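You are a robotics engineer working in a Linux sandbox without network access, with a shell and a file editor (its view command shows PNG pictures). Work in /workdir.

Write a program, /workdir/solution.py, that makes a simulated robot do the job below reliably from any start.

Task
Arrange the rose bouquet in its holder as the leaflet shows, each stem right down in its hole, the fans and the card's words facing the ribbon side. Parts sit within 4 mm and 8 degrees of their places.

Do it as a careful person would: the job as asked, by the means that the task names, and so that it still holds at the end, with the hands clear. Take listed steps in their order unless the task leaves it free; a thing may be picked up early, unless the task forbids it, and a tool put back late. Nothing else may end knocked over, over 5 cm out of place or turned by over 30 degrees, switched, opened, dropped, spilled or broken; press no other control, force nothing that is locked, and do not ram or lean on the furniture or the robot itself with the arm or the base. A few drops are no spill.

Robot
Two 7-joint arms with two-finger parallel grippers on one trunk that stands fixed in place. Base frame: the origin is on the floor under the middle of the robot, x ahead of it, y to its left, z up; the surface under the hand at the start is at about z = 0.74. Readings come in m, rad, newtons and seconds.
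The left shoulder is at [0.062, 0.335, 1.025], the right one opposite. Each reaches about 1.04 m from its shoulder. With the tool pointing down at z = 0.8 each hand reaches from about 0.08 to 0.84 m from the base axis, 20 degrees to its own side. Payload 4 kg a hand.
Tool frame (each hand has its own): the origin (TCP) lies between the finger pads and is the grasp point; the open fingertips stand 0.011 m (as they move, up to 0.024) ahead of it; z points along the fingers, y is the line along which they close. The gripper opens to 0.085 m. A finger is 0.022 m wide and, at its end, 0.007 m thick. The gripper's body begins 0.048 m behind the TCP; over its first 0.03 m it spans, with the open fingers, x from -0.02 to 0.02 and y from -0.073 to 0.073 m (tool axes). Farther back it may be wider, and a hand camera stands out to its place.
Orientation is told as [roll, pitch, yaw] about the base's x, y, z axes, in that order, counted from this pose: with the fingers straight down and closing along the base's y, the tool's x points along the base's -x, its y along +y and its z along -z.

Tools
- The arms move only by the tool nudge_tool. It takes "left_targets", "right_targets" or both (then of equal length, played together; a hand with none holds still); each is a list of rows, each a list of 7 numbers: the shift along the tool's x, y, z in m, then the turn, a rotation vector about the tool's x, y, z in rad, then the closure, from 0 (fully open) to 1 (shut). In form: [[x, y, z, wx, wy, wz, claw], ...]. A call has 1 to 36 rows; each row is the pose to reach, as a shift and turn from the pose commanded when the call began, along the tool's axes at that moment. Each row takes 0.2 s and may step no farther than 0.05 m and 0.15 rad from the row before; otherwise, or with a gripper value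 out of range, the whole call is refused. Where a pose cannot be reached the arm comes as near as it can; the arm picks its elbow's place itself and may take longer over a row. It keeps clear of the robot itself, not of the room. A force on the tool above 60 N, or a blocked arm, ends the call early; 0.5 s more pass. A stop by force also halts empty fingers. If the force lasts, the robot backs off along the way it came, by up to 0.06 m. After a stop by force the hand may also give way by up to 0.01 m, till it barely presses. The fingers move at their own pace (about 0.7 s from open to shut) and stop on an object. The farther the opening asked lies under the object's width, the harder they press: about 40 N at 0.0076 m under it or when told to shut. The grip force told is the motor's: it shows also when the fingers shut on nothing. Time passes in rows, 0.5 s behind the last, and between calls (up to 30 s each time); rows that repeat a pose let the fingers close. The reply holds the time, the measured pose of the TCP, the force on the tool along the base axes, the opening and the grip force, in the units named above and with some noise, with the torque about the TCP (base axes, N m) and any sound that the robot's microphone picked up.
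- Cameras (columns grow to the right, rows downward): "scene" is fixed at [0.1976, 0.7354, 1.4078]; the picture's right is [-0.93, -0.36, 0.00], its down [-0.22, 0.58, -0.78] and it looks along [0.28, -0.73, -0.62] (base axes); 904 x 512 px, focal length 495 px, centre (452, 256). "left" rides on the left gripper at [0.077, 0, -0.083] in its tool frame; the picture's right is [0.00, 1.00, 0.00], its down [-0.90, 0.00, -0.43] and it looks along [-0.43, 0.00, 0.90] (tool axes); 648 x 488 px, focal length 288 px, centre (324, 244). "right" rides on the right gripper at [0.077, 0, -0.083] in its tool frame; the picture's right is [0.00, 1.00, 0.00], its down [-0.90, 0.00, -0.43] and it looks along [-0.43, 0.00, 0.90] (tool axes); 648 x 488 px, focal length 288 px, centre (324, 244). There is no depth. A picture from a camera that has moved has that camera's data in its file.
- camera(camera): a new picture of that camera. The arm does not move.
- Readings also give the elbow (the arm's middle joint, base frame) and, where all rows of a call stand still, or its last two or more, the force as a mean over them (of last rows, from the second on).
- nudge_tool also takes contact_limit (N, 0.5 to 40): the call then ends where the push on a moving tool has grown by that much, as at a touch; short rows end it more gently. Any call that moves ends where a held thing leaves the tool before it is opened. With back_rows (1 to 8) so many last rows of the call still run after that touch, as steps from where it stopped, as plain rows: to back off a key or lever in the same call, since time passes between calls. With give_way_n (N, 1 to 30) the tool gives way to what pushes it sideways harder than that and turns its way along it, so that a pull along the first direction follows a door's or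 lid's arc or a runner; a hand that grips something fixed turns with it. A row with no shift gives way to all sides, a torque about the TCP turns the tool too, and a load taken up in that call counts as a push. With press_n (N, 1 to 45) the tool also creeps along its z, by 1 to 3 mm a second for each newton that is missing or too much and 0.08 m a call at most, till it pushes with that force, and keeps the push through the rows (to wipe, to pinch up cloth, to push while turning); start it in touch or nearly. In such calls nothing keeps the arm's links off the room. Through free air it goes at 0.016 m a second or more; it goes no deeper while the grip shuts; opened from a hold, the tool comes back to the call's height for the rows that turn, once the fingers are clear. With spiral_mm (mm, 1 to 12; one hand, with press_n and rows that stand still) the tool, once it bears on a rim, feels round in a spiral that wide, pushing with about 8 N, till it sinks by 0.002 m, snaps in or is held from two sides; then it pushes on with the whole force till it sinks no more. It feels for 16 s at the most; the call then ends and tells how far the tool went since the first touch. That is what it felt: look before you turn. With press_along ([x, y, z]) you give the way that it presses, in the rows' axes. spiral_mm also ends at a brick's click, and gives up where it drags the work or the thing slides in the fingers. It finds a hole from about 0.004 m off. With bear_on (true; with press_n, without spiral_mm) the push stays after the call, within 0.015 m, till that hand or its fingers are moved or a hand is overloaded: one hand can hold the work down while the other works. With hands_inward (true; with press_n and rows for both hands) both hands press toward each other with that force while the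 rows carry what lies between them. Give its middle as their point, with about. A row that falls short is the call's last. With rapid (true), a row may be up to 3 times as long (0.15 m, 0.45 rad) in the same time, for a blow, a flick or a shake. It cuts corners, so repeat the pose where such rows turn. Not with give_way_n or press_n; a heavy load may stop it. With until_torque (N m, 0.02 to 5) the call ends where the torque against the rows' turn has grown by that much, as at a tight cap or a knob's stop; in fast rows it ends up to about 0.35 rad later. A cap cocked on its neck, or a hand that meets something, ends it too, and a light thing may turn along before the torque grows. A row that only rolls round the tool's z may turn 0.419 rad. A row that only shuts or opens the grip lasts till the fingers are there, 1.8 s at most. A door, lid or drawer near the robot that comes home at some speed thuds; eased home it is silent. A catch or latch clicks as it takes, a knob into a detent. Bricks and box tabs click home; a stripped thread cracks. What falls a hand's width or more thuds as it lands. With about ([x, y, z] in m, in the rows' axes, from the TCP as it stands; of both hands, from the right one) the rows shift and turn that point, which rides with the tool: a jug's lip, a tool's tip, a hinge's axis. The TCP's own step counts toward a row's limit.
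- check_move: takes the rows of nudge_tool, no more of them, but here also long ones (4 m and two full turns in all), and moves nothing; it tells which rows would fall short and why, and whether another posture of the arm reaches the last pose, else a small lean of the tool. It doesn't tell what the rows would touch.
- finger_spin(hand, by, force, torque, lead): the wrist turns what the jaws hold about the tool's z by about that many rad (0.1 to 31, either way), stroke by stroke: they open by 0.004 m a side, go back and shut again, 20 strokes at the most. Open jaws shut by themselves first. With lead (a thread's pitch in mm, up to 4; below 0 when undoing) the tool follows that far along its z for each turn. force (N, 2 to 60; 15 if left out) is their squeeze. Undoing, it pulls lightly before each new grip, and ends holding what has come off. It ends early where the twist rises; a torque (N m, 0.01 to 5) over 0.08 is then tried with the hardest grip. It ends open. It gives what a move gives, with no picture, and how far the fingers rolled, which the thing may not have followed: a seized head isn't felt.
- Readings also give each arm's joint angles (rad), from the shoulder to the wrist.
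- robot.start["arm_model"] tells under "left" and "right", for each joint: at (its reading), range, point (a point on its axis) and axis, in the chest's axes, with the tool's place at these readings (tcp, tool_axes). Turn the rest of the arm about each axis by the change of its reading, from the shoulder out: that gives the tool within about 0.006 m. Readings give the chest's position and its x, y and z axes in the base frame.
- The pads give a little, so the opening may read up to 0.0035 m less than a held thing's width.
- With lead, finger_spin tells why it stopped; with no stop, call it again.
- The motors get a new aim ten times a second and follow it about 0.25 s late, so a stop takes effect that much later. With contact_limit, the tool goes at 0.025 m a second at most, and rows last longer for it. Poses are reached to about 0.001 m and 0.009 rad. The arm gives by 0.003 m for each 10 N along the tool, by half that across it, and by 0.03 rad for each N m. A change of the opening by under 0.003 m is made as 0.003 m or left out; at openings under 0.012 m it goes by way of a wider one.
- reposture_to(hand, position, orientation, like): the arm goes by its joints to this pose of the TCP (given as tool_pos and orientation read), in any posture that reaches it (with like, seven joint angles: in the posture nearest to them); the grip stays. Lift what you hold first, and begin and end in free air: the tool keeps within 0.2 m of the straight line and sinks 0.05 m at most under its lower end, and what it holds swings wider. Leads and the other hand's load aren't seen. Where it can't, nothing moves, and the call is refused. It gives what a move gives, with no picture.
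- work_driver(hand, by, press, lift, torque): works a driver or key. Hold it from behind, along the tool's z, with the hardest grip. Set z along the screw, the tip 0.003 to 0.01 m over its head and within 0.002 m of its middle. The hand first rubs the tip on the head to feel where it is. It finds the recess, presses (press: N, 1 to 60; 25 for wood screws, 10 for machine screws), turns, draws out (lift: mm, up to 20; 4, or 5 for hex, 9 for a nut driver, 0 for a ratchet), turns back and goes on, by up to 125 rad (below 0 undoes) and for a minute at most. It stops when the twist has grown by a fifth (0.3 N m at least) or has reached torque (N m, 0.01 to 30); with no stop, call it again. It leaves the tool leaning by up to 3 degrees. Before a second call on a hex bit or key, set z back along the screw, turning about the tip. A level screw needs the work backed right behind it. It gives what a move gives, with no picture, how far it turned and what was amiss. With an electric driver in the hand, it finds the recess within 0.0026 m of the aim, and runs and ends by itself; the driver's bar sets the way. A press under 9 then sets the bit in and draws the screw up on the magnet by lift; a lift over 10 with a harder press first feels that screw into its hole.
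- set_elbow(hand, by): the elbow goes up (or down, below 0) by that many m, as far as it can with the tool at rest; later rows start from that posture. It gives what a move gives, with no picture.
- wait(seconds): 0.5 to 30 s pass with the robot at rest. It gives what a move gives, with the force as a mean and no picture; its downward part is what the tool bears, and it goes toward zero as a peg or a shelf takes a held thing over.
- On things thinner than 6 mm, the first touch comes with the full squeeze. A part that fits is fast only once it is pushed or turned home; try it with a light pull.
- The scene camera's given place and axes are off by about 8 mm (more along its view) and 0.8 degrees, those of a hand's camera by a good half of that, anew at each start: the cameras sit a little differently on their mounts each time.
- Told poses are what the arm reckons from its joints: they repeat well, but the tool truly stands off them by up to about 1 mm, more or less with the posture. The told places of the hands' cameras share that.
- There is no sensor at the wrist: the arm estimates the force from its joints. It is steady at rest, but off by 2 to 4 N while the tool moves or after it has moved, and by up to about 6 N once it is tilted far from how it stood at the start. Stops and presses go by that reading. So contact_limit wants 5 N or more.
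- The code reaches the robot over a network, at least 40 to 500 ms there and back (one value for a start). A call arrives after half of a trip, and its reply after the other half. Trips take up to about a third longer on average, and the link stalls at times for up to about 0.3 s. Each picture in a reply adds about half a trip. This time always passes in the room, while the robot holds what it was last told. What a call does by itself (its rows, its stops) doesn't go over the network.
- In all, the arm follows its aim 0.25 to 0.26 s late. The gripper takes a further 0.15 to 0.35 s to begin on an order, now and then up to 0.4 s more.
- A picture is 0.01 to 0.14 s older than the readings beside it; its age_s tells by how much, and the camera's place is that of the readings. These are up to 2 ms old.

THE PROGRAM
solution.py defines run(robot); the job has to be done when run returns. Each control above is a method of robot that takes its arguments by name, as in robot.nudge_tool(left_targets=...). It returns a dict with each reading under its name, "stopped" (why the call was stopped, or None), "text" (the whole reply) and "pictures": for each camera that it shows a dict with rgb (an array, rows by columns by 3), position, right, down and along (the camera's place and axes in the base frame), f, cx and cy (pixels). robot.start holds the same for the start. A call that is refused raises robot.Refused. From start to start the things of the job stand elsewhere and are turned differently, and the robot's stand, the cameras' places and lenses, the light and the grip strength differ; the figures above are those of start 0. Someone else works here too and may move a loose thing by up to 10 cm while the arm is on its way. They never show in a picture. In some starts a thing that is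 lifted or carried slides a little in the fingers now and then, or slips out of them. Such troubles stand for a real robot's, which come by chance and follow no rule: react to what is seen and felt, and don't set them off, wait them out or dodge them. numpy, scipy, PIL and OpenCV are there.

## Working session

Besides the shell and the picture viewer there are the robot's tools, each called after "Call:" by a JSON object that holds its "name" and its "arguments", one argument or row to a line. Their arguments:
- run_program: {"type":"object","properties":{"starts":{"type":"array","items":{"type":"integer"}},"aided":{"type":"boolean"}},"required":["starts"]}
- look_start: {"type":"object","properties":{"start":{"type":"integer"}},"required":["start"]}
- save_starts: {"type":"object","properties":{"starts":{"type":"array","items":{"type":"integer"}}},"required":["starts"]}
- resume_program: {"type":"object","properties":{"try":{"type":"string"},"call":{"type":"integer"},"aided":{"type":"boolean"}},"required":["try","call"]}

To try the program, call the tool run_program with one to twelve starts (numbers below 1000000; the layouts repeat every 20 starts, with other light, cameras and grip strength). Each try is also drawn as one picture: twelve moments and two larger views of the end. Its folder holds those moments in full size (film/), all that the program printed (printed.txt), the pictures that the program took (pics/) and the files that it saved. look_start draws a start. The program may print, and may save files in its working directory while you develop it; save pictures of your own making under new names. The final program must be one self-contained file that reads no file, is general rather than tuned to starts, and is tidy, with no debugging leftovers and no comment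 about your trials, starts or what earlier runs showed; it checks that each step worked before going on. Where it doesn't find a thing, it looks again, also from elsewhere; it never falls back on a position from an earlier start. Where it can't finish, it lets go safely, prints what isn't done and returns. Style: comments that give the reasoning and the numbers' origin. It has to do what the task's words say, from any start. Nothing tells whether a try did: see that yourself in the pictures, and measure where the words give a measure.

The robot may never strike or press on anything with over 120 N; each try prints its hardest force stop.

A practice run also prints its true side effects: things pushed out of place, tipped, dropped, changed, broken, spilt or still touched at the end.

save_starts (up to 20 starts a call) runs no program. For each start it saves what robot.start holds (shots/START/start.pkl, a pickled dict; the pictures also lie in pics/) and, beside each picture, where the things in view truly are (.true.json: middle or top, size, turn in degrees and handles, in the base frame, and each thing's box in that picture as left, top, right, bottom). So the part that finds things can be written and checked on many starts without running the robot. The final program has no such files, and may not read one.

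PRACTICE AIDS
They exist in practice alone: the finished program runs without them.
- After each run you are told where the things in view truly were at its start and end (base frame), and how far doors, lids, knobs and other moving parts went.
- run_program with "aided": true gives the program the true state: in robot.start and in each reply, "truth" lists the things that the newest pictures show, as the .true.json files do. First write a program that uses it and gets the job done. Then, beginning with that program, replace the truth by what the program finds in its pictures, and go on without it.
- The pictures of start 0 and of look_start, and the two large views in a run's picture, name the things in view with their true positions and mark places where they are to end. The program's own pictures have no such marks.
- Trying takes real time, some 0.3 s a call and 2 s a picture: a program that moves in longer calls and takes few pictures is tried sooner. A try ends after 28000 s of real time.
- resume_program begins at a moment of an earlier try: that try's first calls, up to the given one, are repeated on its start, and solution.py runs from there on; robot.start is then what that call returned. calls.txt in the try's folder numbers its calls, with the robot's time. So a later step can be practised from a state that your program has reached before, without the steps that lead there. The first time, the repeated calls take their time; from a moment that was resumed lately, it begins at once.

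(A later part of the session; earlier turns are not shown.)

```bash
cd /workdir; cat src/d_things.py src/g_cell.py
```

```text
# ----------------------------------------------------------------------------------------------
# The things of the job. Their sizes were measured in close pictures from the hands' cameras.
# ----------------------------------------------------------------------------------------------

TABLE, BOARD = 0.740, 0.748          # the table's top, and that of the boards that the parts come on


def sphere(count):
    """Directions spread evenly over all sides."""
    steps = np.arange(count) + 0.5
    return heading(steps * np.pi * (3 - np.sqrt(5)), np.arcsin(1 - 2 * steps / count)).T


def lattice(x, y, z):
    return np.stack(np.meshgrid(x, y, z, indexing="ij"), -1).reshape(-1, 3)


def sleeve(radius, low, high, rings, around=6):
    """Points that wind round the z axis."""
    angles = np.arange(rings * around) * (2 * np.pi / around + 0.1)
    return np.column_stack([radius * np.cos(angles), radius * np.sin(angles), np.linspace(low, high, len(angles))])


def outline(corners, spacing):
    """Points along the closed line through these corners."""
    corners = np.asarray(corners, float)
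    return np.vstack([np.linspace(a, b, int(length(b - a) / spacing) + 1, endpoint=False)
                      for a, b in zip(corners, np.roll(corners, -1, 0))])


@dataclass(eq=False)
class Grip:
    """A way to hold a part."""
    place: np.ndarray      # the tool's pose in the part's frame
    width: float           # the part's width there
    cost: float
    final: bool            # whether the part can be set into the holder with it

    @property
    def opening(self):
        """5 mm to spare on each side covers the error of a close look."""
        return max(self.width + 0.010, 0.016)


def grips(height, width, slants, reaches, final, flips=(0,), cost=0.0):
    """Grips across the part's y at a point of its z. The tool comes from above, slanted about that y
    by so many degrees, and the fingertips reach so far past the point; the first reach is the best."""
    found = []
    for slant, (rank, reach), flip in itertools.product(slants, enumerate(reaches), flips):
        axes = turn(flip * Z) @ turn(slant * DEG * Y) @ TOOL_AT_REST
        place = pose(height * Z + axes[:, 2] * (reach - fingertip(width)), axes)
        found.append(Grip(place, width, cost + 0.4 * rank + final * abs(slant) / 50, final))
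    return found


def both_ways(*slants):
    return sorted({sign * slant for slant in slants for sign in (-1, 1)})


@dataclass(eq=False)
class Kind:
    """A sort of thing, in its own frame."""
    name: str
    solids: list           # the room that it takes
    marks: list            # its looks, as (colour, weight, points); a weight below zero: not that colour
    colours: set           # all the colours that it may show
    middle: np.ndarray     # the point that a fit turns it about
    telling: int = None    # so many of the first marks tell whether it is there
    grips: list = ()
    turns: tuple = (0,)    # the turns about its z that leave it the same
    size: float = 0.0      # its length along z
    bare: float = 0.0      # how much of that is bare stem


@dataclass(eq=False)
class Thing:
    kind: Kind
    place: np.ndarray
    score: float = 1.0     # how well the last pictures of it agreed, from -1 to 1
    standing: bool = False  # whether its stem is in a hole

    @property
    def middle(self):
        return carry(self.place, self.kind.middle)

    @property
    def axis(self):
        return self.place[:3, 2]

    def solids(self, place=None):
        return [solid.at(self.place if place is None else place) for solid in self.kind.solids]


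# Whatever has a stem has its origin at the stem's tip and its z along the stem. The card and the
# fans face along their -y.
ALL_ROUND = tuple(np.arange(24) * 15 * DEG)
STEM = 0.0047


def rose(colour):
    head = np.vstack([sleeve(radius, s, s, 1, 9) @ turn(100 * s * Z) for s, radius in
                      ((0.080, 0.011), (0.086, 0.0155), (0.093, 0.0175), (0.100, 0.018), (0.106, 0.0145), (0.094, 0.007))])
    return Kind(f"{colour} rose",
                [Solid.rod(0.0025, 0, 0.047), Solid.rod(0.015, 0.047, 0.076), Solid.rod(0.0205, 0.076, 0.108)],
                [(colour, 1, head), ("green", 1, sleeve(0, 0.004, 0.05, 3)), ("green", 0.5, sleeve(0.006, 0.054, 0.070, 2))],
                {colour, "green", "sage"}, 0.094 * Z, telling=1, turns=ALL_ROUND, size=0.108, bare=0.045,
                grips=grips(0.094, 0.041, both_ways(0, 15, 30, 40, 50, 60), (0.014, 0.008), True)
                + grips(0.094, 0.041, both_ways(75, 90, 110, 130), (0.012, 0.007), False)
                + grips(0.032, STEM, both_ways(90, 110), (0.006,), False, cost=0.5)
                + grips(0.024, STEM, both_ways(70, 130, 150), (0.006,), False, cost=0.5))


RED, PINK, WHITE = ROSES = rose("red"), rose("pink"), rose("white")

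EUCALYPTUS = Kind("eucalyptus sprig", [Solid.rod(0.0025, 0, 0.064), Solid.rod(0.015, 0.064, 0.158)],
                  [("green", 1, sleeve(0, 0.04, 0.153, 6)), ("green", 0.5, sleeve(0, 0.003, 0.04, 2)),
                   ("sage", 1, sleeve(0.005, 0.066, 0.154, 8)), ("green", -0.3, sleeve(0.011, 0.005, 0.055, 3)),
                   ("green", -0.2, np.outer([-0.010, -0.007, -0.004, 0.163, 0.166, 0.169], Z))],
                  {"green", "sage"}, 0.110 * Z, telling=1, turns=ALL_ROUND, size=0.158, bare=0.064,
                  grips=grips(0.144, 0.029, both_ways(0, 15, 30, 40, 50, 60), (0.011, 0.005), True)
                  + [grip for height in (0.08, 0.11, 0.14) for grip in grips(height, 0.029, both_ways(65, 90, 115), (0.008,), False)]
                  + grips(0.045, STEM, both_ways(90, 115), (0.006,), False, cost=0.5))

CARD_PLATE = [[x, 0, z] for x, z in ((-0.025, 0.123), (0.025, 0.123), (0.025, 0.157), (-0.025, 0.157))]
CARD = Kind("card", [Solid.rod(0.0025, 0, 0.12), Solid.box((-0.028, 0.028), (-0.002, 0.002), (0.12, 0.16))],
            [("white", 1, outline(CARD_PLATE, 0.005)), ("gold", 0.5, sleeve(0, 0.025, 0.115, 3))],
            {"white", "gold", "pink", "crimson"}, 0.14 * Z, telling=1, size=0.160, bare=0.12,
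            grips=grips(0.147, 0.002, both_ways(0, 15, 30, 45, 60), (0.011,), True, (0, np.pi)))


def fan_points(radii, angles):
    """Points on the fan's leaf, which spreads from 43 mm up its stick."""
    radii, angles = (grid.ravel() for grid in np.meshgrid(radii, np.multiply(angles, DEG)))
    return np.column_stack([radii * np.sin(angles), 0 * radii, 0.043 + radii * np.cos(angles)])


FAN = Kind("fan", [Solid.rod(0.0025, 0, 0.05)] + [Solid.box((-half, half), (-0.004, 0.004), z) for half, z in
                                                  ((0.018, (0.043, 0.085)), (0.038, (0.085, 0.13)), (0.060, (0.13, 0.19)))],
           [("crimson", 1, fan_points(np.linspace(0.015, 0.13, 8), [-20, -10, 0, 10, 20])),
            ("gold", 0.7, fan_points([0.143], np.linspace(-22, 22, 15)))],
           {"crimson", "gold", "red", "pink"}, 0.13 * Z, telling=1, size=0.190, bare=0.043,
           grips=grips(0.176, 0.004, both_ways(0, 15, 30, 45), (0.011,), True, (0, np.pi)))


def strip(name, height):
    """A foam strip: its origin is in the middle of its top, its x along it. The fingers take only its
    top 14 mm, since the strip in the next bay is no more than 20 mm lower."""
    top = outline([[-0.102, -0.02, 0], [0.102, -0.02, 0], [0.102, 0.02, 0], [-0.102, 0.02, 0]], 0.012)
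    return Kind(name, [Solid.box((-0.104, 0.104), (-0.022, 0.022), (-height, 0))],
                [("green", 1, np.vstack([top, top - (height - 0.002) * Z]))], {"green", "sage"}, 0 * Z,
                turns=(0, np.pi), size=height,
                grips=[grip for slant in both_ways(0, 15, 30) for grip in
                       grips(0, 0.044, [slant], np.array([0.014, 0.011]) - abs(slant) * 0.00015, True)])


LOW, MEDIUM, TALL = STRIPS = strip("low strip", 0.044), strip("medium strip", 0.064), strip("tall strip", 0.084)
STRIP_HOLES = {LOW: [-0.052, 0, 0.052], MEDIUM: [-0.078, -0.026, 0.026, 0.078], TALL: [-0.090, -0.046, 0, 0.046, 0.090]}

# The holder's origin is on the table under its middle; the ribbon is on its -y side. Its sides
# slope up from the low front to the high back, behind which the fans' sockets stand.
HOLDER_FLOOR = 0.006
BAYS = {LOW: -0.057, MEDIUM: -0.008, TALL: 0.041}
SOCKETS = np.array([[-0.066, 0.075, 0.070], [0.066, 0.075, 0.070]])


def holder_rim(out, down=0.0):
    """Points this far outside the inner edge of the holder's gold rim."""
    x, front, back = 0.1045 + out, -0.0792 - out, 0.0632 + out
    return outline([[-x, front, 0.0305], [x, front, 0.0305], [x, back, 0.0685], [-x, back, 0.0685]], 0.012) - down * Z


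HOLDER = Kind("holder",
              [Solid.box((-0.1085, 0.1085), y, (0, top)) for y, top in (((-0.088, -0.079), 0.032), ((0.063, 0.068), 0.070))]
              + [Solid.box((side * 0.1045, side * 0.1085), y, (0, top)) for side in (-1, 1) for y, top in
                 (((-0.080, -0.033), 0.043), ((-0.033, 0.016), 0.056), ((0.016, 0.064), 0.069))]
              + [Solid.rod(0.008, socket * [1, 1, 0.3], socket) for socket in SOCKETS]
              + [Solid.box((-0.1085, 0.1085), (-0.08, 0.064), (0, HOLDER_FLOOR))],
              [("crimson", 1, holder_rim(-0.0014)), ("crimson", -1, holder_rim(0.0014)), ("gold", 0.4, holder_rim(0.0018)),
               ("crimson", 0.4, holder_rim(-0.003, 0.012)), ("crimson", -0.3, holder_rim(0.008, -0.003)),
               ("gold", 0.1, np.vstack([sleeve(0.0055, 0, 0, 1) + socket for socket in SOCKETS]))],
              {"crimson", "gold", "red", "pink", "white"}, 0.04 * Z)

# The rack's origin is on the table under its middle; its four rails run along its y. The stems
# go through the rails and stand on the board.
RAIL_X = np.array([-0.11625, -0.03875, 0.03875, 0.11625])
RACK_HOLES = lattice(RAIL_X, [-0.078, 0, 0.078], BOARD - TABLE)
RACK = Kind("rack", [Solid.box((x - 0.012, x + 0.012), (-0.09, 0.09), (0, 0.030)) for x in RAIL_X]
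            + [Solid.box((-0.145, 0.145), (-0.112, 0.112), (0, BOARD - TABLE))],
            [("pine", 1, lattice(np.add.outer(RAIL_X, [-0.009, 0.009]).ravel(), np.linspace(-0.087, 0.087, 9), 0.030)),
             ("pine", -1, lattice(np.linspace(-0.0775, 0.0775, 3), np.linspace(-0.1, 0.1, 7), 0.008)),
             ("pine", -0.5, lattice(np.linspace(-0.135, 0.135, 10), [-0.106, 0.106], 0.008))], set(), 0 * Z)

# The block that a fan stands in at first, in that fan's frame.
FAN_STAND = Solid.box((-0.016, 0.016), (-0.016, 0.016), (-0.008, 0.029))

# The leaflet's origin is in the middle of its lower edge; it leans back along its x by 30 degrees.
LEAFLET_FACE = pose(axes=turn(30 * DEG * Y))
LEAFLET = Kind("leaflet", [Solid.box((0, 0.004), (-0.212, 0.212), (0, 0.307)).at(LEAFLET_FACE),
                           Solid.box((0, 0.197), (-0.212, 0.212), (0, 0.004))],
               [("wood", sign, carry(LEAFLET_FACE, points)) for sign, gap in ((-1, -0.004), (1, 0.005)) for points in
                (lattice(0, np.linspace(-0.2, 0.2, 20), 0) - gap * np.array([0.5, 0, 0.9]),
                 lattice(0, [-0.21 - gap, 0.21 + gap], np.linspace(0.005, 0.15, 10)))],
               {"white", "green", "sage", "red", "pink", "crimson", "gold"}, 0 * Z)

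# The table's origin is its near right corner. Walls stand behind it and on its right.
TABLE_DEPTH, TABLE_WIDTH = 0.825, 1.55
TABLE_TOP = Kind("table", [Solid.box((0, TABLE_DEPTH), (0, TABLE_WIDTH), (-0.2, 0)),
                           Solid.box((TABLE_DEPTH, 1.5), (-1, 2), (-0.2, 2)), Solid.box((-1, 1.5), (-1, -0.1), (-0.2, 2))],
                 [("wood", np.sign(inside), points) for inside in (0.008, -0.008) for points in
                  (lattice(inside, np.linspace(0.05, 1.2, 20), 0), lattice(np.linspace(0.05, 0.6, 20), inside, 0))],
                 set(), 0.6 * Y)


# ----------------------------------------------------------------------------------------------
# The leaflet's arrangement
# ----------------------------------------------------------------------------------------------

@dataclass(eq=False)
class Slot:
    """The place of one part in the holder."""
    step: int
    name: str
    kind: Kind
    mouth: np.ndarray      # in the holder's frame: a hole's mouth, or the middle of a strip's top
    depth: float = 0.0     # of the hole
    part: Thing = None


FOAM_DEPTH, SOCKET_DEPTH = 0.030, 0.030


def arrangement():
    """The slots in the leaflet's order. Within its step for the back row the roses come first: the
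    hand could not reach down to them beside the taller sprigs."""
    tops = {kind: np.array([0, BAYS[kind], HOLDER_FLOOR + kind.size]) for kind in STRIPS}
    slots = [Slot(step, kind.name, kind, tops[kind]) for step, kind in enumerate(STRIPS)]
    rows = {LOW: ("front", [(3, PINK), (3, WHITE), (3, PINK)]),
            MEDIUM: ("middle", [(4, RED), (4, WHITE), (4, WHITE), (4, RED)]),
            TALL: ("back", [(6, EUCALYPTUS), (5, RED), (7, CARD), (5, RED), (6, EUCALYPTUS)])}
    for foam, (row, parts) in rows.items():
        for number, (x, (step, kind)) in enumerate(zip(STRIP_HOLES[foam], parts), 1):
            slots.append(Slot(step, f"{kind.name} in hole {number} of the {row} row", kind, tops[foam] + x * X, FOAM_DEPTH))
    slots += [Slot(8, f"fan in socket {number}", FAN, socket, SOCKET_DEPTH) for number, socket in enumerate(SOCKETS, 1)]
    return sorted(slots, key=lambda slot: slot.step)


# ----------------------------------------------------------------------------------------------
# Moving about and looking
# ----------------------------------------------------------------------------------------------

# A target is put 11 degrees beside the tool's z: in the middle of what the fingers leave free.
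SIGHT = np.array([-np.sin(11 * DEG), 0, np.cos(11 * DEG)])
ROOM = [Solid.box((0.15, 1.5), (-1.5, 1.5), (0.5, TABLE)),      # the table
        Solid.box((1.02, 1.5), (-1.5, 1.5), (0.5, 2.5)),        # the wall behind it
        Solid.box((-0.5, 1.5), (-1.5, -0.82), (0.5, 2.5)),      # the wall on the right
        Solid.box((-0.3, 0.14), (-0.42, 0.42), (0.5, 1.1))]     # the robot's own shoulders
# Until the table has been seen, all is taken as occupied up to the height of the fans, and the
# far side up to that of the leaflet.
UNSEEN = [Solid.box((0.2, 1.1), (-0.7, 0.7), (TABLE, 0.97)), Solid.box((0.7, 1.1), (-0.7, 0.7), (TABLE, 1.02))]


class Cell:
    """Both arms, and how they get about among the things on the table."""

    def __init__(self, robot):
        self.robot = robot
        readings = dict(robot.start)
        self.left, self.right = Arm(robot, "left", readings), Arm(robot, "right", readings)

    def other(self, arm):
        return self.right if arm is self.left else self.left

    def obstacles(self):
        return ROOM + UNSEEN

    def resting_posture(self, arm):
        """Drawn back and swung to the arm's own side, high over the table."""
        swing = np.sign(arm.shoulder[1] * arm.joint_axes[0, 2]) * 0.35
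        return np.array([swing, 0.1, 0, 1.4, 0, 1.5, np.clip(arm.angles[6], -2, 2)])

    def unfold(self):
        """Brings both arms from whatever posture they start in to the elbow-up one."""
        for arm in (self.right, self.left):
            arm.glide(shifted(arm.tool, Z * max(0, 1.12 - arm.tool[2, 3])))
            arm.reposture(self.resting_posture(arm))

    def travel(self, arm, goal):
        """Takes the arm to a posture; the other arm makes way if it has to."""
        other = self.other(arm)
        way = None
        if arm.room(goal[None], other.solids())[0] > 0.03:
            way = arm.route(goal, self.obstacles() + other.solids())
        if way is None:
            self.rest(other)
            way = arm.route(goal, self.obstacles() + other.solids())
        if way is None:
            raise Setback(f"no clear way for the {arm.side} arm")
        arm.follow(way)

    def rest(self, arm):
        way = arm.route(self.resting_posture(arm), self.obstacles() + self.other(arm).solids())
        if way is None:
            raise Setback(f"no clear way back for the {arm.side} arm")
        arm.follow(way)

    def snap(self, arm):
        picture = self.robot.camera(camera=arm.side)["pictures"][arm.side]
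        own = [solid.at(arm.tool) for solid in finger_solids(arm.width) + HAND_SOLIDS[:1]]
        return View(picture, arm, own + self.other(arm).solids())

    def viewpoint(self, arm, target, azimuth, slope, distance, solids):
        """A posture that looks at the target from about this side, slope and distance, or None.

        The picture is best upright, with the fingers beyond the target; where the arm can't do
        that, it is rolled, and then the viewpoint is shifted.
        """
        shifts = itertools.product((0, 0.2, -0.2, 0.4), (1, 0.85, 1.2, 1.4), (0, 0.3, -0.3), np.arange(-3, 5) * np.pi / 4)
        costs, tools = [], []
        for steeper, farther, aside, roll in shifts:
            outward = heading(azimuth + aside, min(slope + steeper, 1.55))
            axes = frame(-outward, -Z) @ turn(roll * Z) @ frame(SIGHT, X).T
            tools.append(pose(target + outward * distance * farther - axes @ CAMERA_PLACE, axes))
            costs.append(4 * abs(steeper) + 3 * abs(farther - 1) + 2 * abs(aside) + 0.35 * abs(roll))
        for batch in np.array_split(np.argsort(costs), 12):
            postures, reached = arm.solve(np.array(tools)[batch])
            if reached.any():
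                postures, cost = postures[reached], np.array(costs)[batch][reached]
                cost += 0.15 * np.abs(postures - arm.angles).max(1) + 100 * (arm.room(postures, solids) < 0.025)
                if cost.min() < 100:
                    return postures[np.argmin(cost)]
        return None

    def look(self, arm, sights):
        """Pictures from these (target, azimuth, slope, distance), in the order that winds the wrist least."""
        postures = [self.viewpoint(arm, *sight, self.obstacles()) for sight in sights]
        postures = sorted((p for p in postures if p is not None), key=lambda p: p[6])
        if postures and abs(postures[-1][6] - arm.angles[6]) < abs(postures[0][6] - arm.angles[6]):
            postures.reverse()
        views = []
        for posture in postures:
            self.travel(arm, posture)
            views.append(self.snap(arm))
        return views


def overview(middle, phase=0.0):
    """Sights that cover half the table. The slanting ones tell heights; the steep ones see between
    the things, and they aim apart, without which the camera's mount could not be told from them."""
    ring = [(middle, phase + n * np.pi / 3, 57 * DEG, 0.42) for n in range(6)]
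    offsets = [[0.08, 0.13, 0], [-0.08, -0.13, 0], [0.1, -0.1, 0], [-0.1, 0.1, 0]]
    return ring + [(middle + offset, phase + azimuth * DEG, 80 * DEG, 0.38) for offset, azimuth in zip(offsets, (90, 270, 180, 0))]
```

```bash
cd /workdir; cat src/e_survey.py
```

```text
# ----------------------------------------------------------------------------------------------
# Finding the things in a set of pictures
# ----------------------------------------------------------------------------------------------

WOOD_TINT = np.array([0.18, -0.28])      # the table's log(red / green) and log(blue / green) in white light
NEUTRAL = 128                            # evidence is kept in bytes, from 0 (against) to 255 (for)
SURE = 0.35                              # things that are there score 0.5 and more, look-alikes under 0.2
STEM_AXES = np.array([frame(way) for way in sphere(1500)])      # 5 degrees apart


def ramp(values, zero, one):
    return np.clip((values - zero) / (one - zero), 0, 1)


def tints(view):
    """log(red / green), log(blue / green) and the brightness: the first two don't change in a shadow."""
    light = cv2.GaussianBlur(view.rgb.astype(np.float32), (0, 0), 0.7) + 4
    red, green, blue = cv2.split(np.log(light))
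    return red - green - view.arm.cast[0], blue - green - view.arm.cast[1], light.max(2)


def balance(arm, views):
    """Finds the camera's colour cast from the table, which fills most of each picture."""
    arm.cast, found = np.zeros(2, np.float32), []
    for view in views:
        red, blue, bright = (part[:280] for part in tints(view))
        wood = (red > 0.05) & (red < 0.45) & (blue < -0.13) & (blue > -0.7) & (bright > 100) & (bright < 245)
        if wood.sum() > 5000:
            found.append([np.median(red[wood]), np.median(blue[wood])])
    if found:
        arm.cast = (np.median(found, 0) - WOOD_TINT).astype(np.float32)


def cover(view, solids, margin):
    """The pixels that the solids cover, and a margin round them."""
    mask, to_camera = np.zeros(view.rgb.shape[:2], np.uint8), inverse(view.place)
    for solid in solids:
        points = solid.skin(max(solid.half.min() * 0.7, solid.half.max() / 6) if solid.is_round else 0.06)
        points = points[carry(to_camera, points)[:, 2] > 0.02]
        if len(points) > 2:
            cv2.fillConvexPoly(mask, cv2.convexHull(np.round(view.project(points)).astype(np.int32)), 1)
    return cv2.dilate(mask, np.ones((2 * margin + 1,) * 2, np.uint8)) > 0


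def colour_evidence(view):
    """For each colour a map of what each pixel says about a thing of that colour being in line with it.

    Bare wood speaks against it. Another colour does so only weakly, since that may be a thing in front.
    """
    red, blue, bright = tints(view)
    lit = ramp(bright, 14, 30)
    pale = ramp(np.abs(red - 0.03), 0.13, 0.08) * ramp(blue, -0.19, -0.11) * ramp(bright, 30, 50)
    green = ramp(red, 0.06, -0.16) * ramp(blue, -0.1, -0.2) * lit
    shares = {
        "green": green,
        "sage": green * ramp(blue, -0.52, -0.36),
        "red": ramp(red, 0.8, 1.4) * lit,
        "crimson": ramp(red, 0.3, 0.5) * ramp(blue, -0.4, -0.25) * lit,
        "pink": ramp(blue - 0.15 * red, -0.12, 0) * ramp(red, 0.06, 0.16) * ramp(red, 1.1, 0.8) * ramp(bright, 35, 55),
        "white": pale,
        "gold": ramp(blue + red, -0.22, -0.5) * ramp(red, -0.08, 0.02) * lit,
    }
    wood = ramp(red, 0, 0.1) * ramp(red, 0.55, 0.4) * ramp(blue, -0.1, -0.17) * ramp(bright, 25, 45)
    against = np.maximum(wood, 0.3)
    maps = {colour: share - (1 - share) * against for colour, share in shares.items()}
    maps["wood"] = 2 * ramp(blue - red, -0.26, -0.36) * wood - np.maximum(wood, ramp(blue - red, -0.36, -0.26))
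    pine = np.log(bright) - 2 * blue             # the rails are lighter and yellower than their board
    maps["pine"] = wood * np.clip(3 * (pine - cv2.blur(pine * wood, (45, 45)) / (cv2.blur(wood, (45, 45)) + 1e-3)), -1, 1)
    hidden = cover(view, view.robot_parts, 7)
    return {colour: (NEUTRAL + 127 * layer * ~hidden).astype(np.uint8) for colour, layer in maps.items()}


def change_evidence(views):
    """For pictures from a camera that stood still: maps of what is in one of them and not in most others."""
    logs = np.log(np.array([cv2.GaussianBlur(view.rgb, (0, 0), 0.6) for view in views], np.float32) + 12)
    changes = logs - np.median(logs, 0)
    changes -= np.median(changes[:, ::8, ::8], (1, 2), keepdims=True)      # the exposure may differ
    return [{"change": (255 * ramp(length(change), 0.1, 0.45)).astype(np.uint8)} for change in changes]


class Survey:
    """Pictures of one state of the table. A thing is where its marks meet their colours in all of them."""

    def __init__(self, views, maps=None):
        self.views = views
        self.maps = maps or [colour_evidence(view) for view in views]
        self.blurred = {}
        self.random = np.random.default_rng(0)

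    def of(self, thing, solids):
        """The part of the survey that has a free sight of the thing past these solids."""
        chosen = [n for n, view in enumerate(self.views) if view.sees(thing.middle, solids)
                  and (thing.kind not in (CARD, FAN) or abs(unit(view.eye - thing.middle) @ thing.place[:3, 1]) > 0.15)]
        return Survey([self.views[n] for n in chosen], [self.maps[n] for n in chosen])

    def confine(self, table):
        """Leaves only what is seen against the table: walls and floor are as pale as a white rose."""
        top = Solid.box((0.004, TABLE_DEPTH - 0.01), (0.01, TABLE_WIDTH - 0.01), (0, 0.001)).at(table.place)
        self.blurred = {}
        for view, maps in zip(self.views, self.maps):
            beyond = ~cover(view, [top], 0)
            for layer in maps.values():
                layer[beyond] = NEUTRAL

    def explain(self, solids, colours, margin=2, hides_wood=False):
        """Takes what a known thing shows out of the evidence, so that nothing else is built on it."""
        self.blurred = {}
        for view, maps in zip(self.views, self.maps):
            mask = np.flatnonzero(cover(view, solids, margin))
            for colour, layer in maps.items():
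                part = layer.ravel()[mask]
                known = NEUTRAL if colour in colours else np.maximum(part, NEUTRAL)
                layer.ravel()[mask] = known if hides_wood else np.where(part < 50, part, known)

    def sample(self, colour, blur, points, lowest=0):
        """The evidence at the points (two leading axes), from -1 to 1, for each view that has them in it."""
        points, votes = points.astype(np.float32), [np.full(points.shape[:2], NEUTRAL, np.uint8)]
        probes = points.reshape(-1, 3)[::points.size // 300 + 1]
        for number, view in enumerate(self.views):
            if view.shows(probes).any():
                key = number, colour, blur, lowest
                if key not in self.blurred:
                    self.blurred[key] = cv2.GaussianBlur(np.maximum(self.maps[number][colour], lowest), (0, 0), blur)
                votes.append(cv2.remap(self.blurred[key], view.project(points), None, cv2.INTER_LINEAR, borderValue=NEUTRAL))
        return (np.array(votes, np.float32) - NEUTRAL) / 127

    def rate(self, marks, blur, places):
        """How well each pose suits a thing with these marks: the sum of the views' votes."""
        total = sum(abs(weight) for _, weight, _ in marks)
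        return np.concatenate([sum(weight * self.sample(colour, blur, carry(part, points)).mean(2).sum(0)
                                   for colour, weight, points in marks)
                               for part in np.array_split(places, len(places) // 1500 + 1)]) / total

    def agreement(self, marks, place):
        """How far the pixels that say anything about the thing are for it, from -1 to 1."""
        votes = [(weight, self.sample(colour, 0.3, carry(place[None], points))) for colour, weight, points in marks]
        said = sum(abs(weight) * (np.abs(vote).mean((1, 2)).sum() + 0.3) for weight, vote in votes)
        return float(sum(weight * vote.mean((1, 2)).sum() for weight, vote in votes) / said)

    def refine(self, kind, place, shift, twist, marks=None, about=None):
        """Climbs from a pose to the best one near by. `shift` and `twist` are the first steps along
        and about the base's axes; a zero keeps that freedom fixed."""
        marks, about = marks or kind.marks, kind.middle if about is None else about
        spread = np.diag(np.r_[np.ones(3) * shift, np.ones(3) * twist])
        for blur in [2.5] * 4 + [1] * 7:
            steps = self.random.normal(size=(100, 6)) @ spread
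            steps[0] = 0
            pivot = carry(place, about)
            places = pose(pivot + steps[:, :3], turn(steps[:, 3:])) @ shifted(place, -pivot)
            best = steps[np.argsort(self.rate(marks, blur, places))[-12:]]
            step = best.mean(0)
            place = pose(pivot + step[:3], turn(step[3:])) @ shifted(place, -pivot)
            sizes, ways = np.linalg.eigh(0.35 * spread.T @ spread + 0.65 * best.T @ best / len(best))
            spread = (ways * np.sqrt(np.maximum(sizes, 0))).T
        return Thing(kind, place, self.agreement(marks[:kind.telling], place))

    def best_of(self, fits, marks=None):
        if not fits:
            return None
        return fits[np.argmax(self.rate(marks or fits[0].kind.marks, 1, np.array([fit.place for fit in fits])))]

    def peaks(self, colour, heights, blur, apart, count):
        """The points within the arms' reach where most pictures agree on a colour. Votes against
        count little here: they would drown thin things."""
        points = lattice(np.arange(0.2, 0.88, 0.007), np.arange(-0.8, 0.72, 0.007), heights)
        strength = np.concatenate([self.sample(colour, blur, part[None], 90).sum(0)[0]
                                   for part in np.array_split(points, len(points) // 20000 + 1)])
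        points, strength, found = points[strength > 0], strength[strength > 0], []
        while len(points) and len(found) < count:
            found.append(points[np.argmax(strength)])
            keep = length(points - found[-1]) > apart
            points, strength = points[keep], strength[keep]
        return np.reshape(found, (-1, 3))

    def find_level(self, kind, spots, yaws, blur):
        """The best fit of a thing that stands level, from a search over these spots and turns."""
        if not len(spots):
            return None
        places = pose(spots[:, None], turn(np.outer(yaws, Z))).reshape(-1, 4, 4)
        coarse = [(colour, weight, points[::len(points) // 20 + 1]) for colour, weight, points in kind.marks]
        ratings, fits = self.rate(coarse, blur, places), []
        for _ in range(4):
            best = places[np.argmax(ratings)]
            fits.append(self.refine(kind, best, [0.006, 0.006, 0], [0, 0, 0.05]))
            ratings[(length(places[:, :3, 3] - best[:3, 3]) < 0.03) & (places[:, :3, 0] @ best[:3, 0] > 0.9)] = -np.inf
        return self.best_of(fits)

    def stood(self, thing, holes):
        """The thing fitted anew with its tip in the hole under it, or None if it can't be standing in one."""
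        gaps = length(holes + thing.kind.middle - thing.middle)
        if gaps.min() > 0.022:
            return None
        place = pose(holes[np.argmin(gaps)], frame(Z, thing.place[:3, 0]))
        return replace(self.refine(thing.kind, place, 0, [0.03, 0.03, 0.05], about=0 * Z), standing=True)

    def directions(self, thing, marks, heads=()):
        """Poses of a flower round its middle, and their ratings. Its stem can't run into the table
        or through one of the other heads."""
        places = pose(thing.middle - STEM_AXES @ thing.kind.middle, STEM_AXES)
        ratings = self.rate(marks, 1.5, places) - 20 * (places[:, 2, 3] < TABLE - 0.006)
        for head in heads:
            ratings -= 5 * (length(carry(places, np.outer([0.02, 0.04, 0.06], Z)) - head).min(1) < 0.016)
        return places, ratings

    def slide(self, thing):
        """The best pose along the thing's own axis, with either end first."""
        flips = [thing.place, thing.place @ pose(thing.kind.size * Z, turn(np.pi * X))]
        places = np.vstack([flip @ pose(np.outer(np.arange(-0.09, 0.09, 0.003), Z)) for flip in flips])
        return places[np.argmax(self.rate(thing.kind.marks, 1.5, places))]

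    def refit(self, thing, heads=()):
        """A part that is known roughly, fitted anew."""
        kind = thing.kind
        if thing.standing:
            return self.stood(replace(thing, place=pose(thing.place[:3, 3], frame(Z, thing.place[:3, 0]))), thing.place[None, :3, 3])
        fits = [self.refine(kind, thing.place, 0.003, 0.04)]
        if kind in ROSES:
            places, ratings = self.directions(fits[0], kind.marks[1:], heads)
            fits.append(self.refine(kind, places[np.argmax(ratings)], 0.001, 0.03))
        elif kind is EUCALYPTUS:
            fits.append(self.refine(kind, self.slide(fits[0]), 0.002, 0.02))
        return self.best_of(fits)

    # ---- the single things; each finder returns its best guess, and the score tells how good it is

    def find_table(self):
        spots = lattice(np.arange(0.1, 0.42, 0.01), np.arange(-1, -0.55, 0.01), TABLE)
        return self.find_level(TABLE_TOP, spots, np.arange(-6, 7, 2) * DEG, 4)

    def find_leaflet(self):
        spots = lattice(np.arange(0.45, 0.9, 0.012), np.arange(-0.3, 0.3, 0.03), TABLE)
        return self.find_level(LEAFLET, spots, np.arange(-40, 41, 4) * DEG, 4)

    def find_rack(self):
        spots = lattice(np.arange(0.3, 0.7, 0.009), np.arange(-0.52, -0.05, 0.02), TABLE)
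        return self.find_level(RACK, spots, np.arange(-24, 25, 4) * DEG, 3)

    def find_holder(self):
        spots = self.peaks("crimson", TABLE + 0.02, 22, 0.03, 10)
        spots = (spots[:, None] * [1, 1, 0] + lattice([-0.01, 0.01], [-0.01, 0.01], TABLE)).reshape(-1, 3)
        return self.find_level(HOLDER, spots, np.arange(0, 360, 6) * DEG, 4)

    def find_card(self, holes):
        places = pose(holes[:, None], turn(np.outer(np.arange(-180, 0, 8) * DEG, Z)))
        ratings = np.array([self.rate(CARD.marks, 3, row) for row in places])
        return self.best_of([self.stood(Thing(CARD, places[n, np.argmax(ratings[n])]), holes)
                             for n in np.argsort(ratings.max(1))[-5:]])

    def find_fan(self):
        """Both sides of a fan look alike; the one toward the robot is taken as its front."""
        spots = self.peaks("crimson", BOARD + FAN.middle[2], 3, 0.009, 200)
        found = self.find_level(FAN, spots - FAN.middle, np.arange(-180, 0, 10) * DEG, 2.5)
        return found and replace(self.refine(FAN, found.place, [0.002, 0.002, 0], 0.03), standing=True)

    def find_heads(self, kind, count, holes):
        """Rose heads of a colour. Each one is taken out of the evidence before the next is sought."""
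        colour = kind.marks[0][0]
        ball = [(colour, 1, sphere(40) * 0.0165 + kind.middle), (colour, 0.3, sphere(8) * 0.007 + kind.middle)]
        spots = self.peaks(colour, np.arange(0.758, 0.92, 0.009), 5, 0.014, 12 * count)
        places, heads = pose(spots - kind.middle), []
        for _ in range(min(count, len(spots))):
            best = places[np.argsort(self.rate(ball, 1, places))[-2:]]
            head = self.best_of([self.refine(kind, place, 0.004, 0, ball) for place in best], ball)
            if head.score > SURE and head.middle[2] > TABLE + 0.008:
                heads.append(self.stood(head, holes) or head)
                # Where the light is strong, a pink head looks white.
                self.explain([Solid.rod(0.0195, 0.078, 0.110).at(head.place)], {colour, "white"}, 0)
        return heads

    def find_stems(self, heads):
        """Gives each head its stem. The clearest stem is settled first and is then no other's."""
        roses, middles = [], np.array([head.middle for head in heads])
        while heads:
            guesses = [self.directions(head, head.kind.marks[1:], middles[length(middles - head.middle) > 0]) for head in heads]
            best = int(np.argmax([ratings.max() for _, ratings in guesses]))
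            head, (places, ratings) = heads[best], guesses[best]
            roses.append(replace(head, place=self.refine(head.kind, places[np.argmax(ratings)], 0, 0.03, head.kind.marks[1:]).place))
            self.explain(roses[-1].solids()[:2], {"green", "sage"}, 0)
            heads = heads[:best] + heads[best + 1:]
        return roses

    def find_sprig(self, holes):
        fits = []
        for spot in self.peaks("sage", np.arange(0.755, 0.95, 0.009), 3, 0.025, 4):
            places, ratings = self.directions(Thing(EUCALYPTUS, pose(spot - EUCALYPTUS.middle)), EUCALYPTUS.marks)
            fits.append(self.refit(Thing(EUCALYPTUS, places[np.argmax(ratings)])))
        found = self.best_of(fits)
        if found and abs(found.axis[2]) > 0.95:       # it can be upright only in a hole
            return self.stood(Thing(EUCALYPTUS, pose([*found.middle[:2], BOARD])), holes) or found
        return found

    def find_strip(self, kind, holes):
        """A strip by its row of holes, whose spacing tells it from the others."""
        own, best, found = np.outer(STRIP_HOLES[kind], X), 1.5, None
        for (a, b), (first, second) in itertools.product(itertools.combinations(holes, 2), itertools.combinations(own, 2)):
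            if abs(length(second - first) - length(b - a)) < 0.002:
                along = unit(b - a)
                place = pose(a - along * first[0], frame(Z - along * along[2], along))
                gaps = length(carry(place, own)[:, None] - holes).min(1)
                # A part of a longer row has holes where this strip would have none.
                on_it = (np.abs(carry(inverse(place), holes)) < [0.1, 0.005, 0.005]).all(1).sum()
                merit = np.sum(np.maximum(1 - (gaps / 0.004) ** 2, 0)) - (on_it - np.sum(gaps < 0.004))
                score = self.agreement(kind.marks, place)
                merit += 3 * score - 2 - 30 * max(abs(place[2, 3] - kind.size - BOARD) - 0.01, 0)
                if merit > best:
                    best, found = merit, Thing(kind, place, score)
        return found

    def holes(self):
        """The places of the dark dots on green that three or more pictures agree on."""
        rays = []
        for view, maps in zip(self.views, self.maps):
            dots = dark_dots(view)
            round_about = cv2.blur(maps["green"], (13, 13))[dots[:, 1].astype(int), dots[:, 0].astype(int)]
            rays.append(view.rays(dots[round_about > 200]))
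        eyes, guesses = np.array([view.eye for view in self.views]), [np.zeros((0, 3))]
        for i, k in itertools.combinations(range(len(eyes)), 2):
            a, b = np.repeat(rays[i], len(rays[k]), 0), np.tile(rays[k], (len(rays[i]), 1))
            normal = np.cross(a, b)
            reach = (np.cross(eyes[k] - eyes[i], b) * normal).sum(1) / np.maximum(length(normal), 0.01) ** 2
            points = eyes[i] + a * reach[:, None]
            meet = (np.abs(unit(normal) @ (eyes[k] - eyes[i])) < 0.002) & (length(normal) > 0.2)
            guesses.append(points[meet & (points[:, 2] > TABLE) & (points[:, 2] < 0.9)])
        guesses, found = np.vstack(guesses), []
        while len(guesses):
            misses = [np.c_[length(np.cross((guesses - eye)[:, None], ways)), np.ones(len(guesses))]
                      for eye, ways in zip(eyes, rays)]
            support = np.maximum(1 - (np.array([miss.min(1) for miss in misses]) / 0.0025) ** 2, 0)
            best = np.argmax(support.sum(0))
            if support[:, best].sum() < 2.3:
                break
            seen = [(n, np.argmin(misses[n][best])) for n in np.flatnonzero(support[:, best])]
            found.append(meeting_point([eyes[n] for n, _ in seen], [rays[n][m] for n, m in seen]))
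            for n, m in seen:
                rays[n] = np.delete(rays[n], m, 0)
            guesses = guesses[support.sum(0) >= 2.3]
        return np.reshape(found, (-1, 3))


def meeting_point(eyes, rays):
    """The point nearest to all these sight lines."""
    across = np.eye(3) - np.einsum("ni,nj->nij", rays, rays)
    return np.linalg.lstsq(across.sum(0), np.einsum("nij,nj->i", across, eyes), rcond=None)[0]


def dark_dots(view):
    """The centres of small dark spots that are lighter on all sides: holes, 2 to 5 pixels in radius."""
    grey = view.rgb[..., 1].astype(np.float32) + 4
    core = cv2.GaussianBlur(grey, (0, 0), 1.2)
    ground = cv2.morphologyEx(cv2.GaussianBlur(grey, (0, 0), 0.8), cv2.MORPH_CLOSE,
                              cv2.getStructuringElement(cv2.MORPH_ELLIPSE, (15, 15)))
    depth = 1 - core / ground
    labels, _ = ndimage.label(depth > 0.5 * np.maximum(cv2.dilate(depth, np.ones((9, 9))), 0.3))
    dots = []
    for number, (rows, columns) in enumerate(ndimage.find_objects(labels), 1):
        inside = min(rows.start, columns.start) > 3 and rows.stop < len(grey) - 3 and columns.stop < grey.shape[1] - 3
        high, wide = rows.stop - rows.start, columns.stop - columns.start
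        if not inside or min(high, wide) < 2 or max(high, wide) > min(14, 2.5 * min(high, wide)):
            continue
        window = np.s_[rows.start - 2:rows.stop + 2, columns.start - 2:columns.stop + 2]
        peak = depth[window][labels[window] == number].max()
        if peak > 0.25 and np.isin(labels[window], (0, number)).all():
            row, column = ndimage.center_of_mass(np.maximum(depth[window] - 0.3 * peak, 0))
            dots.append([columns.start - 2 + column, rows.start - 2 + row])
    return np.reshape(dots, (-1, 2))
```

```bash
cd /workdir; cat src/f_scene.py; cat t2.py; cat exp/collect.py; ls; ls exp tmp runs
```

```text
# ----------------------------------------------------------------------------------------------
# What is known to be where
# ----------------------------------------------------------------------------------------------

SHOULDERS = Solid.box((-0.3, 0.14), (-0.42, 0.42), (0.5, 1.1))
# Until the table has been seen, all of it is taken as occupied up to the height of the fans, and
# its far side up to that of the leaflet; beyond that come the walls.
UNSEEN = [Solid.box((0.15, 1.5), (-1.5, 1.5), (0.5, TABLE)), Solid.box((0.2, 1.1), (-0.7, 0.7), (TABLE, 0.97)),
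          Solid.box((0.7, 1.1), (-0.7, 0.7), (TABLE, 1.02)), Solid.box((1.02, 1.5), (-1.5, 1.5), (0.5, 2.5)),
          Solid.box((-0.5, 1.5), (-1.5, -0.82), (0.5, 2.5))]


class Scene:
    def __init__(self):
        self.table = self.leaflet = self.rack = self.holder = None
        self.slots = arrangement()
        self.loose = []        # the parts that are neither in their slots nor in a hand
        self.stands = []

    def parts(self):
        return self.loose + [slot.part for slot in self.slots if slot.part]

    def open_slots(self):
        return [slot for slot in self.slots if not slot.part]

    def solids(self, without=None):
        if not self.holder:
            return [SHOULDERS] + UNSEEN
        things = [self.table, self.leaflet, self.rack, self.holder] + self.parts()
        return [SHOULDERS] + self.stands + [solid for thing in things if thing is not without for solid in thing.solids()]

    def goal(self, slot):
        """The pose of the slot's part when it is right down."""
        return self.holder.place @ pose(slot.mouth - slot.depth * Z)

    def heads(self, without=None):
        return [part.middle for part in self.loose if part.kind in ROSES and part is not without]

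    def find_furniture(self, views):
        survey = Survey(views)
        table = survey.find_table()
        survey.confine(table)
        leaflet = survey.find_leaflet()
        survey.explain(leaflet.solids(), LEAFLET.colours, 3, True)
        rack, holder = survey.find_rack(), survey.find_holder()
        for kind, thing in zip((TABLE_TOP, LEAFLET, RACK, HOLDER), (table, leaflet, rack, holder)):
            if not thing or thing.score < 0.2:
                raise Setback(f"the {kind.name} is not to be seen")
        self.table, self.leaflet, self.rack, self.holder = table, leaflet, rack, holder

    def survey(self, views):
        survey = Survey(views)
        survey.confine(self.table)
        survey.explain(self.leaflet.solids(), LEAFLET.colours, 3, True)
        return survey

    # ---- the holder

    def put_holder(self, place):
        for slot in self.slots:
            if slot.part:
                slot.part.place = place @ inverse(self.holder.place) @ slot.part.place
        self.holder.place = place

    def holder_looks(self):
        """The holder with the strips that are in it, as one thing."""
        strips = [slot for slot in self.slots if slot.part and slot.kind in STRIPS]
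        return replace(HOLDER, marks=HOLDER.marks + [("green", 0.5, slot.mouth + lattice(np.linspace(-0.1, 0.1, 9), [-0.019, 0.019], 0))
                                                     for slot in strips])

    def follow_holder(self, survey):
        """Looks whether the holder fits the pictures much better somewhere else, and returns whether it does."""
        looks, place = self.holder_looks(), self.holder.place
        steps, yaw = np.arange(-0.12, 0.125, 0.012), np.arctan2(place[1, 0], place[0, 0])
        here = survey.refine(looks, place, [0.002, 0.002, 0], [0, 0, 0.01])
        if here.score > 0.25 and length(here.middle - self.holder.middle) < 0.006:
            return False
        found = survey.find_level(looks, place[:3, 3] + lattice(steps, steps, 0), yaw + np.arange(-42, 43, 6) * DEG, 4)
        moved = found.score > max(0.15, survey.agreement(looks.marks, place) + 0.15) and \
            length(carry(found.place, SOCKETS) - carry(place, SOCKETS)).max() > 0.006
        if moved:
            self.put_holder(found.place)
        return moved

    def measure_holes(self, survey):
        """Sets the holder by its sockets, and each open hole by its dark dot. Returns the slots that were seen."""
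        self.put_holder(survey.refine(self.holder_looks(), self.holder.place, [0.002, 0.002, 0], [0, 0, 0.01]).place)
        dots, found = [dark_dots(view) for view in survey.views], {}
        for slot in self.open_slots():
            mouth = carry(self.holder.place, slot.mouth)
            spots = [view.on_level(pixels, mouth[2]) for view, pixels in zip(survey.views, dots) if len(pixels)]
            spots = np.reshape([some[np.argmin(length(some - mouth))] for some in spots], (-1, 3))
            spots = spots[length(spots - mouth) < 0.006]
            if slot.depth and len(spots):
                agreeing = length(spots - np.median(spots, 0)) < 0.0015
                if agreeing.any():
                    found[slot] = spots[agreeing].mean(0)
        sockets = [spot for slot, spot in found.items() if slot.kind is FAN]
        if len(sockets) == 2:
            axes = frame(Z, sockets[1] - sockets[0])
            self.put_holder(pose(np.mean(sockets, 0) - axes @ SOCKETS.mean(0), axes))
        for slot, spot in found.items():
            slot.mouth = carry(inverse(self.holder.place), spot)
        return list(found)

    def check_slot(self, survey, slot, seen):
        """Whether the slot's part is to be seen in its place, or None if it is hidden."""
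        part = slot.part
        if part.kind in STRIPS:
            holes = [other for other in self.slots if other.depth and abs(other.mouth[2] - slot.mouth[2]) < 0.001
                     and other.kind is not FAN]
            return any(hole.part for hole in holes) or sum(hole in seen for hole in holes) >= 2
        own = survey.of(part, self.solids(part))
        if not own.views:
            return None
        fit = own.refit(part)
        if fit.score < 0.1 or fit.axis[2] < np.cos(12 * DEG):
            return False
        part.place = fit.place
        return True

    # ---- the loose parts

    def take_stock(self, survey, wanted, in_hand=()):
        """Fits the wanted ones of the loose parts anew, and seeks all that are missing or in doubt."""
        holes = survey.holes() if any(slot.kind in STRIPS for slot in self.open_slots()) else None
        survey.explain(self.holder.solids()[:-1 if self.slots[2].part else None], HOLDER.colours)
        for slot in self.slots:
            if slot.part:
                survey.explain(slot.part.solids(), slot.kind.colours, 1)
        for part in wanted:
            own = survey.of(part, self.solids(part))
            if part.kind in STRIPS:
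                part.score = 0
            elif len(own.views) > 1:
                fit = own.refit(part, self.heads(part))
                part.place, part.score = fit.place if fit.score > SURE else part.place, fit.score
        missing = collections.Counter(slot.kind for slot in self.open_slots())
        missing.subtract([part.kind for part in self.loose if part.score > SURE] + list(in_hand))
        if max(missing.values(), default=0) > 0:
            for part in self.loose:
                if part.score > SURE:
                    survey.explain(part.solids(), part.kind.colours, 0)
            self.seek(survey, missing, holes)

    def seek(self, survey, missing, foam_holes):
        """The large things come first, since they could pass for the small ones and not the other way round."""
        rack_holes = carry(self.rack.place, RACK_HOLES)

        def add(part):
            doubted = [old for old in self.loose if old.kind is part.kind and old.score <= SURE]
            if doubted:
                self.loose.remove(min(doubted, key=lambda old: length(old.middle - part.middle)))
            self.loose.append(part)

        def take(part):
            own = part and survey.of(part, [])
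            if part and len(own.views) > 1:
                part.score = own.agreement(part.kind.marks[:1], part.place)
                if part.score > SURE:
                    add(part)
                    survey.explain(part.solids(), part.kind.colours, 0 if part.kind is EUCALYPTUS else 2)
                    if part.kind is FAN:
                        self.stands.append(FAN_STAND.at(part.place))

        for kind in STRIPS:
            if missing[kind] > 0:
                take(survey.find_strip(kind, foam_holes))
        for _ in range(missing[FAN]):
            take(survey.find_fan())
        if missing[CARD] > 0:
            take(survey.find_card(rack_holes))
        heads = [head for kind in ROSES if missing[kind] > 0 for head in survey.find_heads(kind, missing[kind], rack_holes)]
        standing = [head for head in heads if head.standing]
        survey.explain([solid for rose in standing for solid in rose.solids()], {"green", "sage"}, 0)
        for _ in range(missing[EUCALYPTUS]):
            take(survey.find_sprig(rack_holes))
        for rose in standing + survey.find_stems([head for head in heads if not head.standing]):
            add(rose)
from off import *
ks=[int(a) for a in sys.argv[1:]]
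for k in ks:
    cell,V,T=load(k); t0=time.process_time()
    views=V['R']+V['L']; sc=Scene(); sc.find_furniture(views); sc.take_stock(sc.survey(views),[])
    out=[]
    for t in [sc.holder]+sc.loose:
        nm=t.kind.name.split(); key={'holder':'holder','rose':'rose','strip':nm[0],'card':'card','sprig':'euc','fan':'fan'}[nm[-1]]
        c=carry(t.place,{'holder':0.035}.get(key,-t.kind.size/2 if nm[-1]=='strip' else t.kind.size/2)*Z)
        tr=min([x for x in T if key in x['name']],key=lambda x:length(c-x['centre']),default=None)
        if tr is None or key=='fan': 
            if t.score<0.6: out.append(f'{key} {t.score:.2f}')
            continue
        e=length(c-tr['centre'])*1000; dt=np.arccos(min(1,t.axis[2]))/DEG-tr['tilt']
        if e>4 or abs(dt)>5 or t.score<0.5: out.append(f"{'**' if e>6 or abs(dt)>8 else ''}{nm[0][:3]}{tr['tilt']}:{e:.1f}/{dt:.0f}/{t.score:.2f}")
    miss=collections.Counter(s.kind.name for s in sc.slots); miss.subtract(t.kind.name for t in sc.loose)
    print(k,' '.join(out),'MISSING' if +miss else '',dict(+miss),round(time.process_time()-t0))
    pickle.dump([(t.kind.name,t.place,t.score,t.standing) for t in [sc.table,sc.leaflet,sc.rack,sc.holder]+sc.loose],open(f'tmp/found{k}.pkl','wb'))
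def run(robot):
    import time,pickle
    t0=time.time(); log=[]
    cell=Cell(robot)
    tag=['']
    def snap(arm):
        r=robot.camera(camera=arm.side); p=r['pictures'][arm.side]
        log.append(dict(tag=tag[0],side=arm.side,pic=p,tool=arm.tool,width=arm.width,q=arm.angles,truth=r.get('truth'),other=cell.other(arm).angles))
    cell.snap=snap
    try:
        cell.unfold()
        tag[0]='R'; cell.look(cell.right,overview(np.array([0.49,-0.28,0.78]),0.2))
        tag[0]='L'; cell.look(cell.left,overview(np.array([0.46,0.24,0.78]),0.2))
        cell.obstacles=lambda: ROOM+[Solid.box((0.2,1.1),(-0.7,0.7),(TABLE,0.91)),Solid.box((0.45,1.1),(0.1,0.7),(TABLE,0.94)),UNSEEN[1]]
        H=[t for l in log for t in l['truth'] if 'holder' in t['name']][0]['centre']
        tag[0]='HL'; cell.look(cell.left,[(np.array(H),a,65*DEG,0.28) for a in np.arange(3)*np.pi*2/3+0.8])
        tag[0]='HR'; cell.look(cell.right,[(np.array(H),a,65*DEG,0.28) for a in np.arange(3)*np.pi*2/3+0.8])
    except Setback as e: print('SETBACK',e)
    pickle.dump(log,open('log.pkl','wb'))
    print(''.join(l['tag'][-1] for l in log),round(time.time()-t0))
__pycache__
build.py
calib_test.py
dev.py
exp
geo.py
kin0.py
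lib.py
mont.py
off.py
p2.sh
pics
runs
shots
solution.py
src
start0
t1.py
t2.py
tmp
truth.py
exp:
collect.py

runs:
002_start1
003_start0
004_start8
005_start8
006_start8
007_start8
008_start0
008_start1
008_start2
009_start0
009_start1
009_start2
010_start10
010_start11
010_start3
010_start4
010_start5
010_start6
010_start7
010_start8
010_start9
011_start12
011_start13
011_start14
011_start15
011_start16
011_start17
011_start18
011_start19
012_start20
012_start21
012_start22
012_start23
012_start24
012_start25
012_start26
012_start27
012_start28
012_start29

tmp:
a.png
b.png
found10.pkl
found11.pkl
found12.pkl
found13.pkl
found14.pkl
found15.pkl
found16.pkl
found17.pkl
found18.pkl
found19.pkl
found20.pkl
found21.pkl
found22.pkl
found23.pkl
found24.pkl
found25.pkl
found26.pkl
found27.pkl
found28.pkl
found29.pkl
l0.png
l1.png
o1.txt
o2.txt
r0.png
r1.png
```

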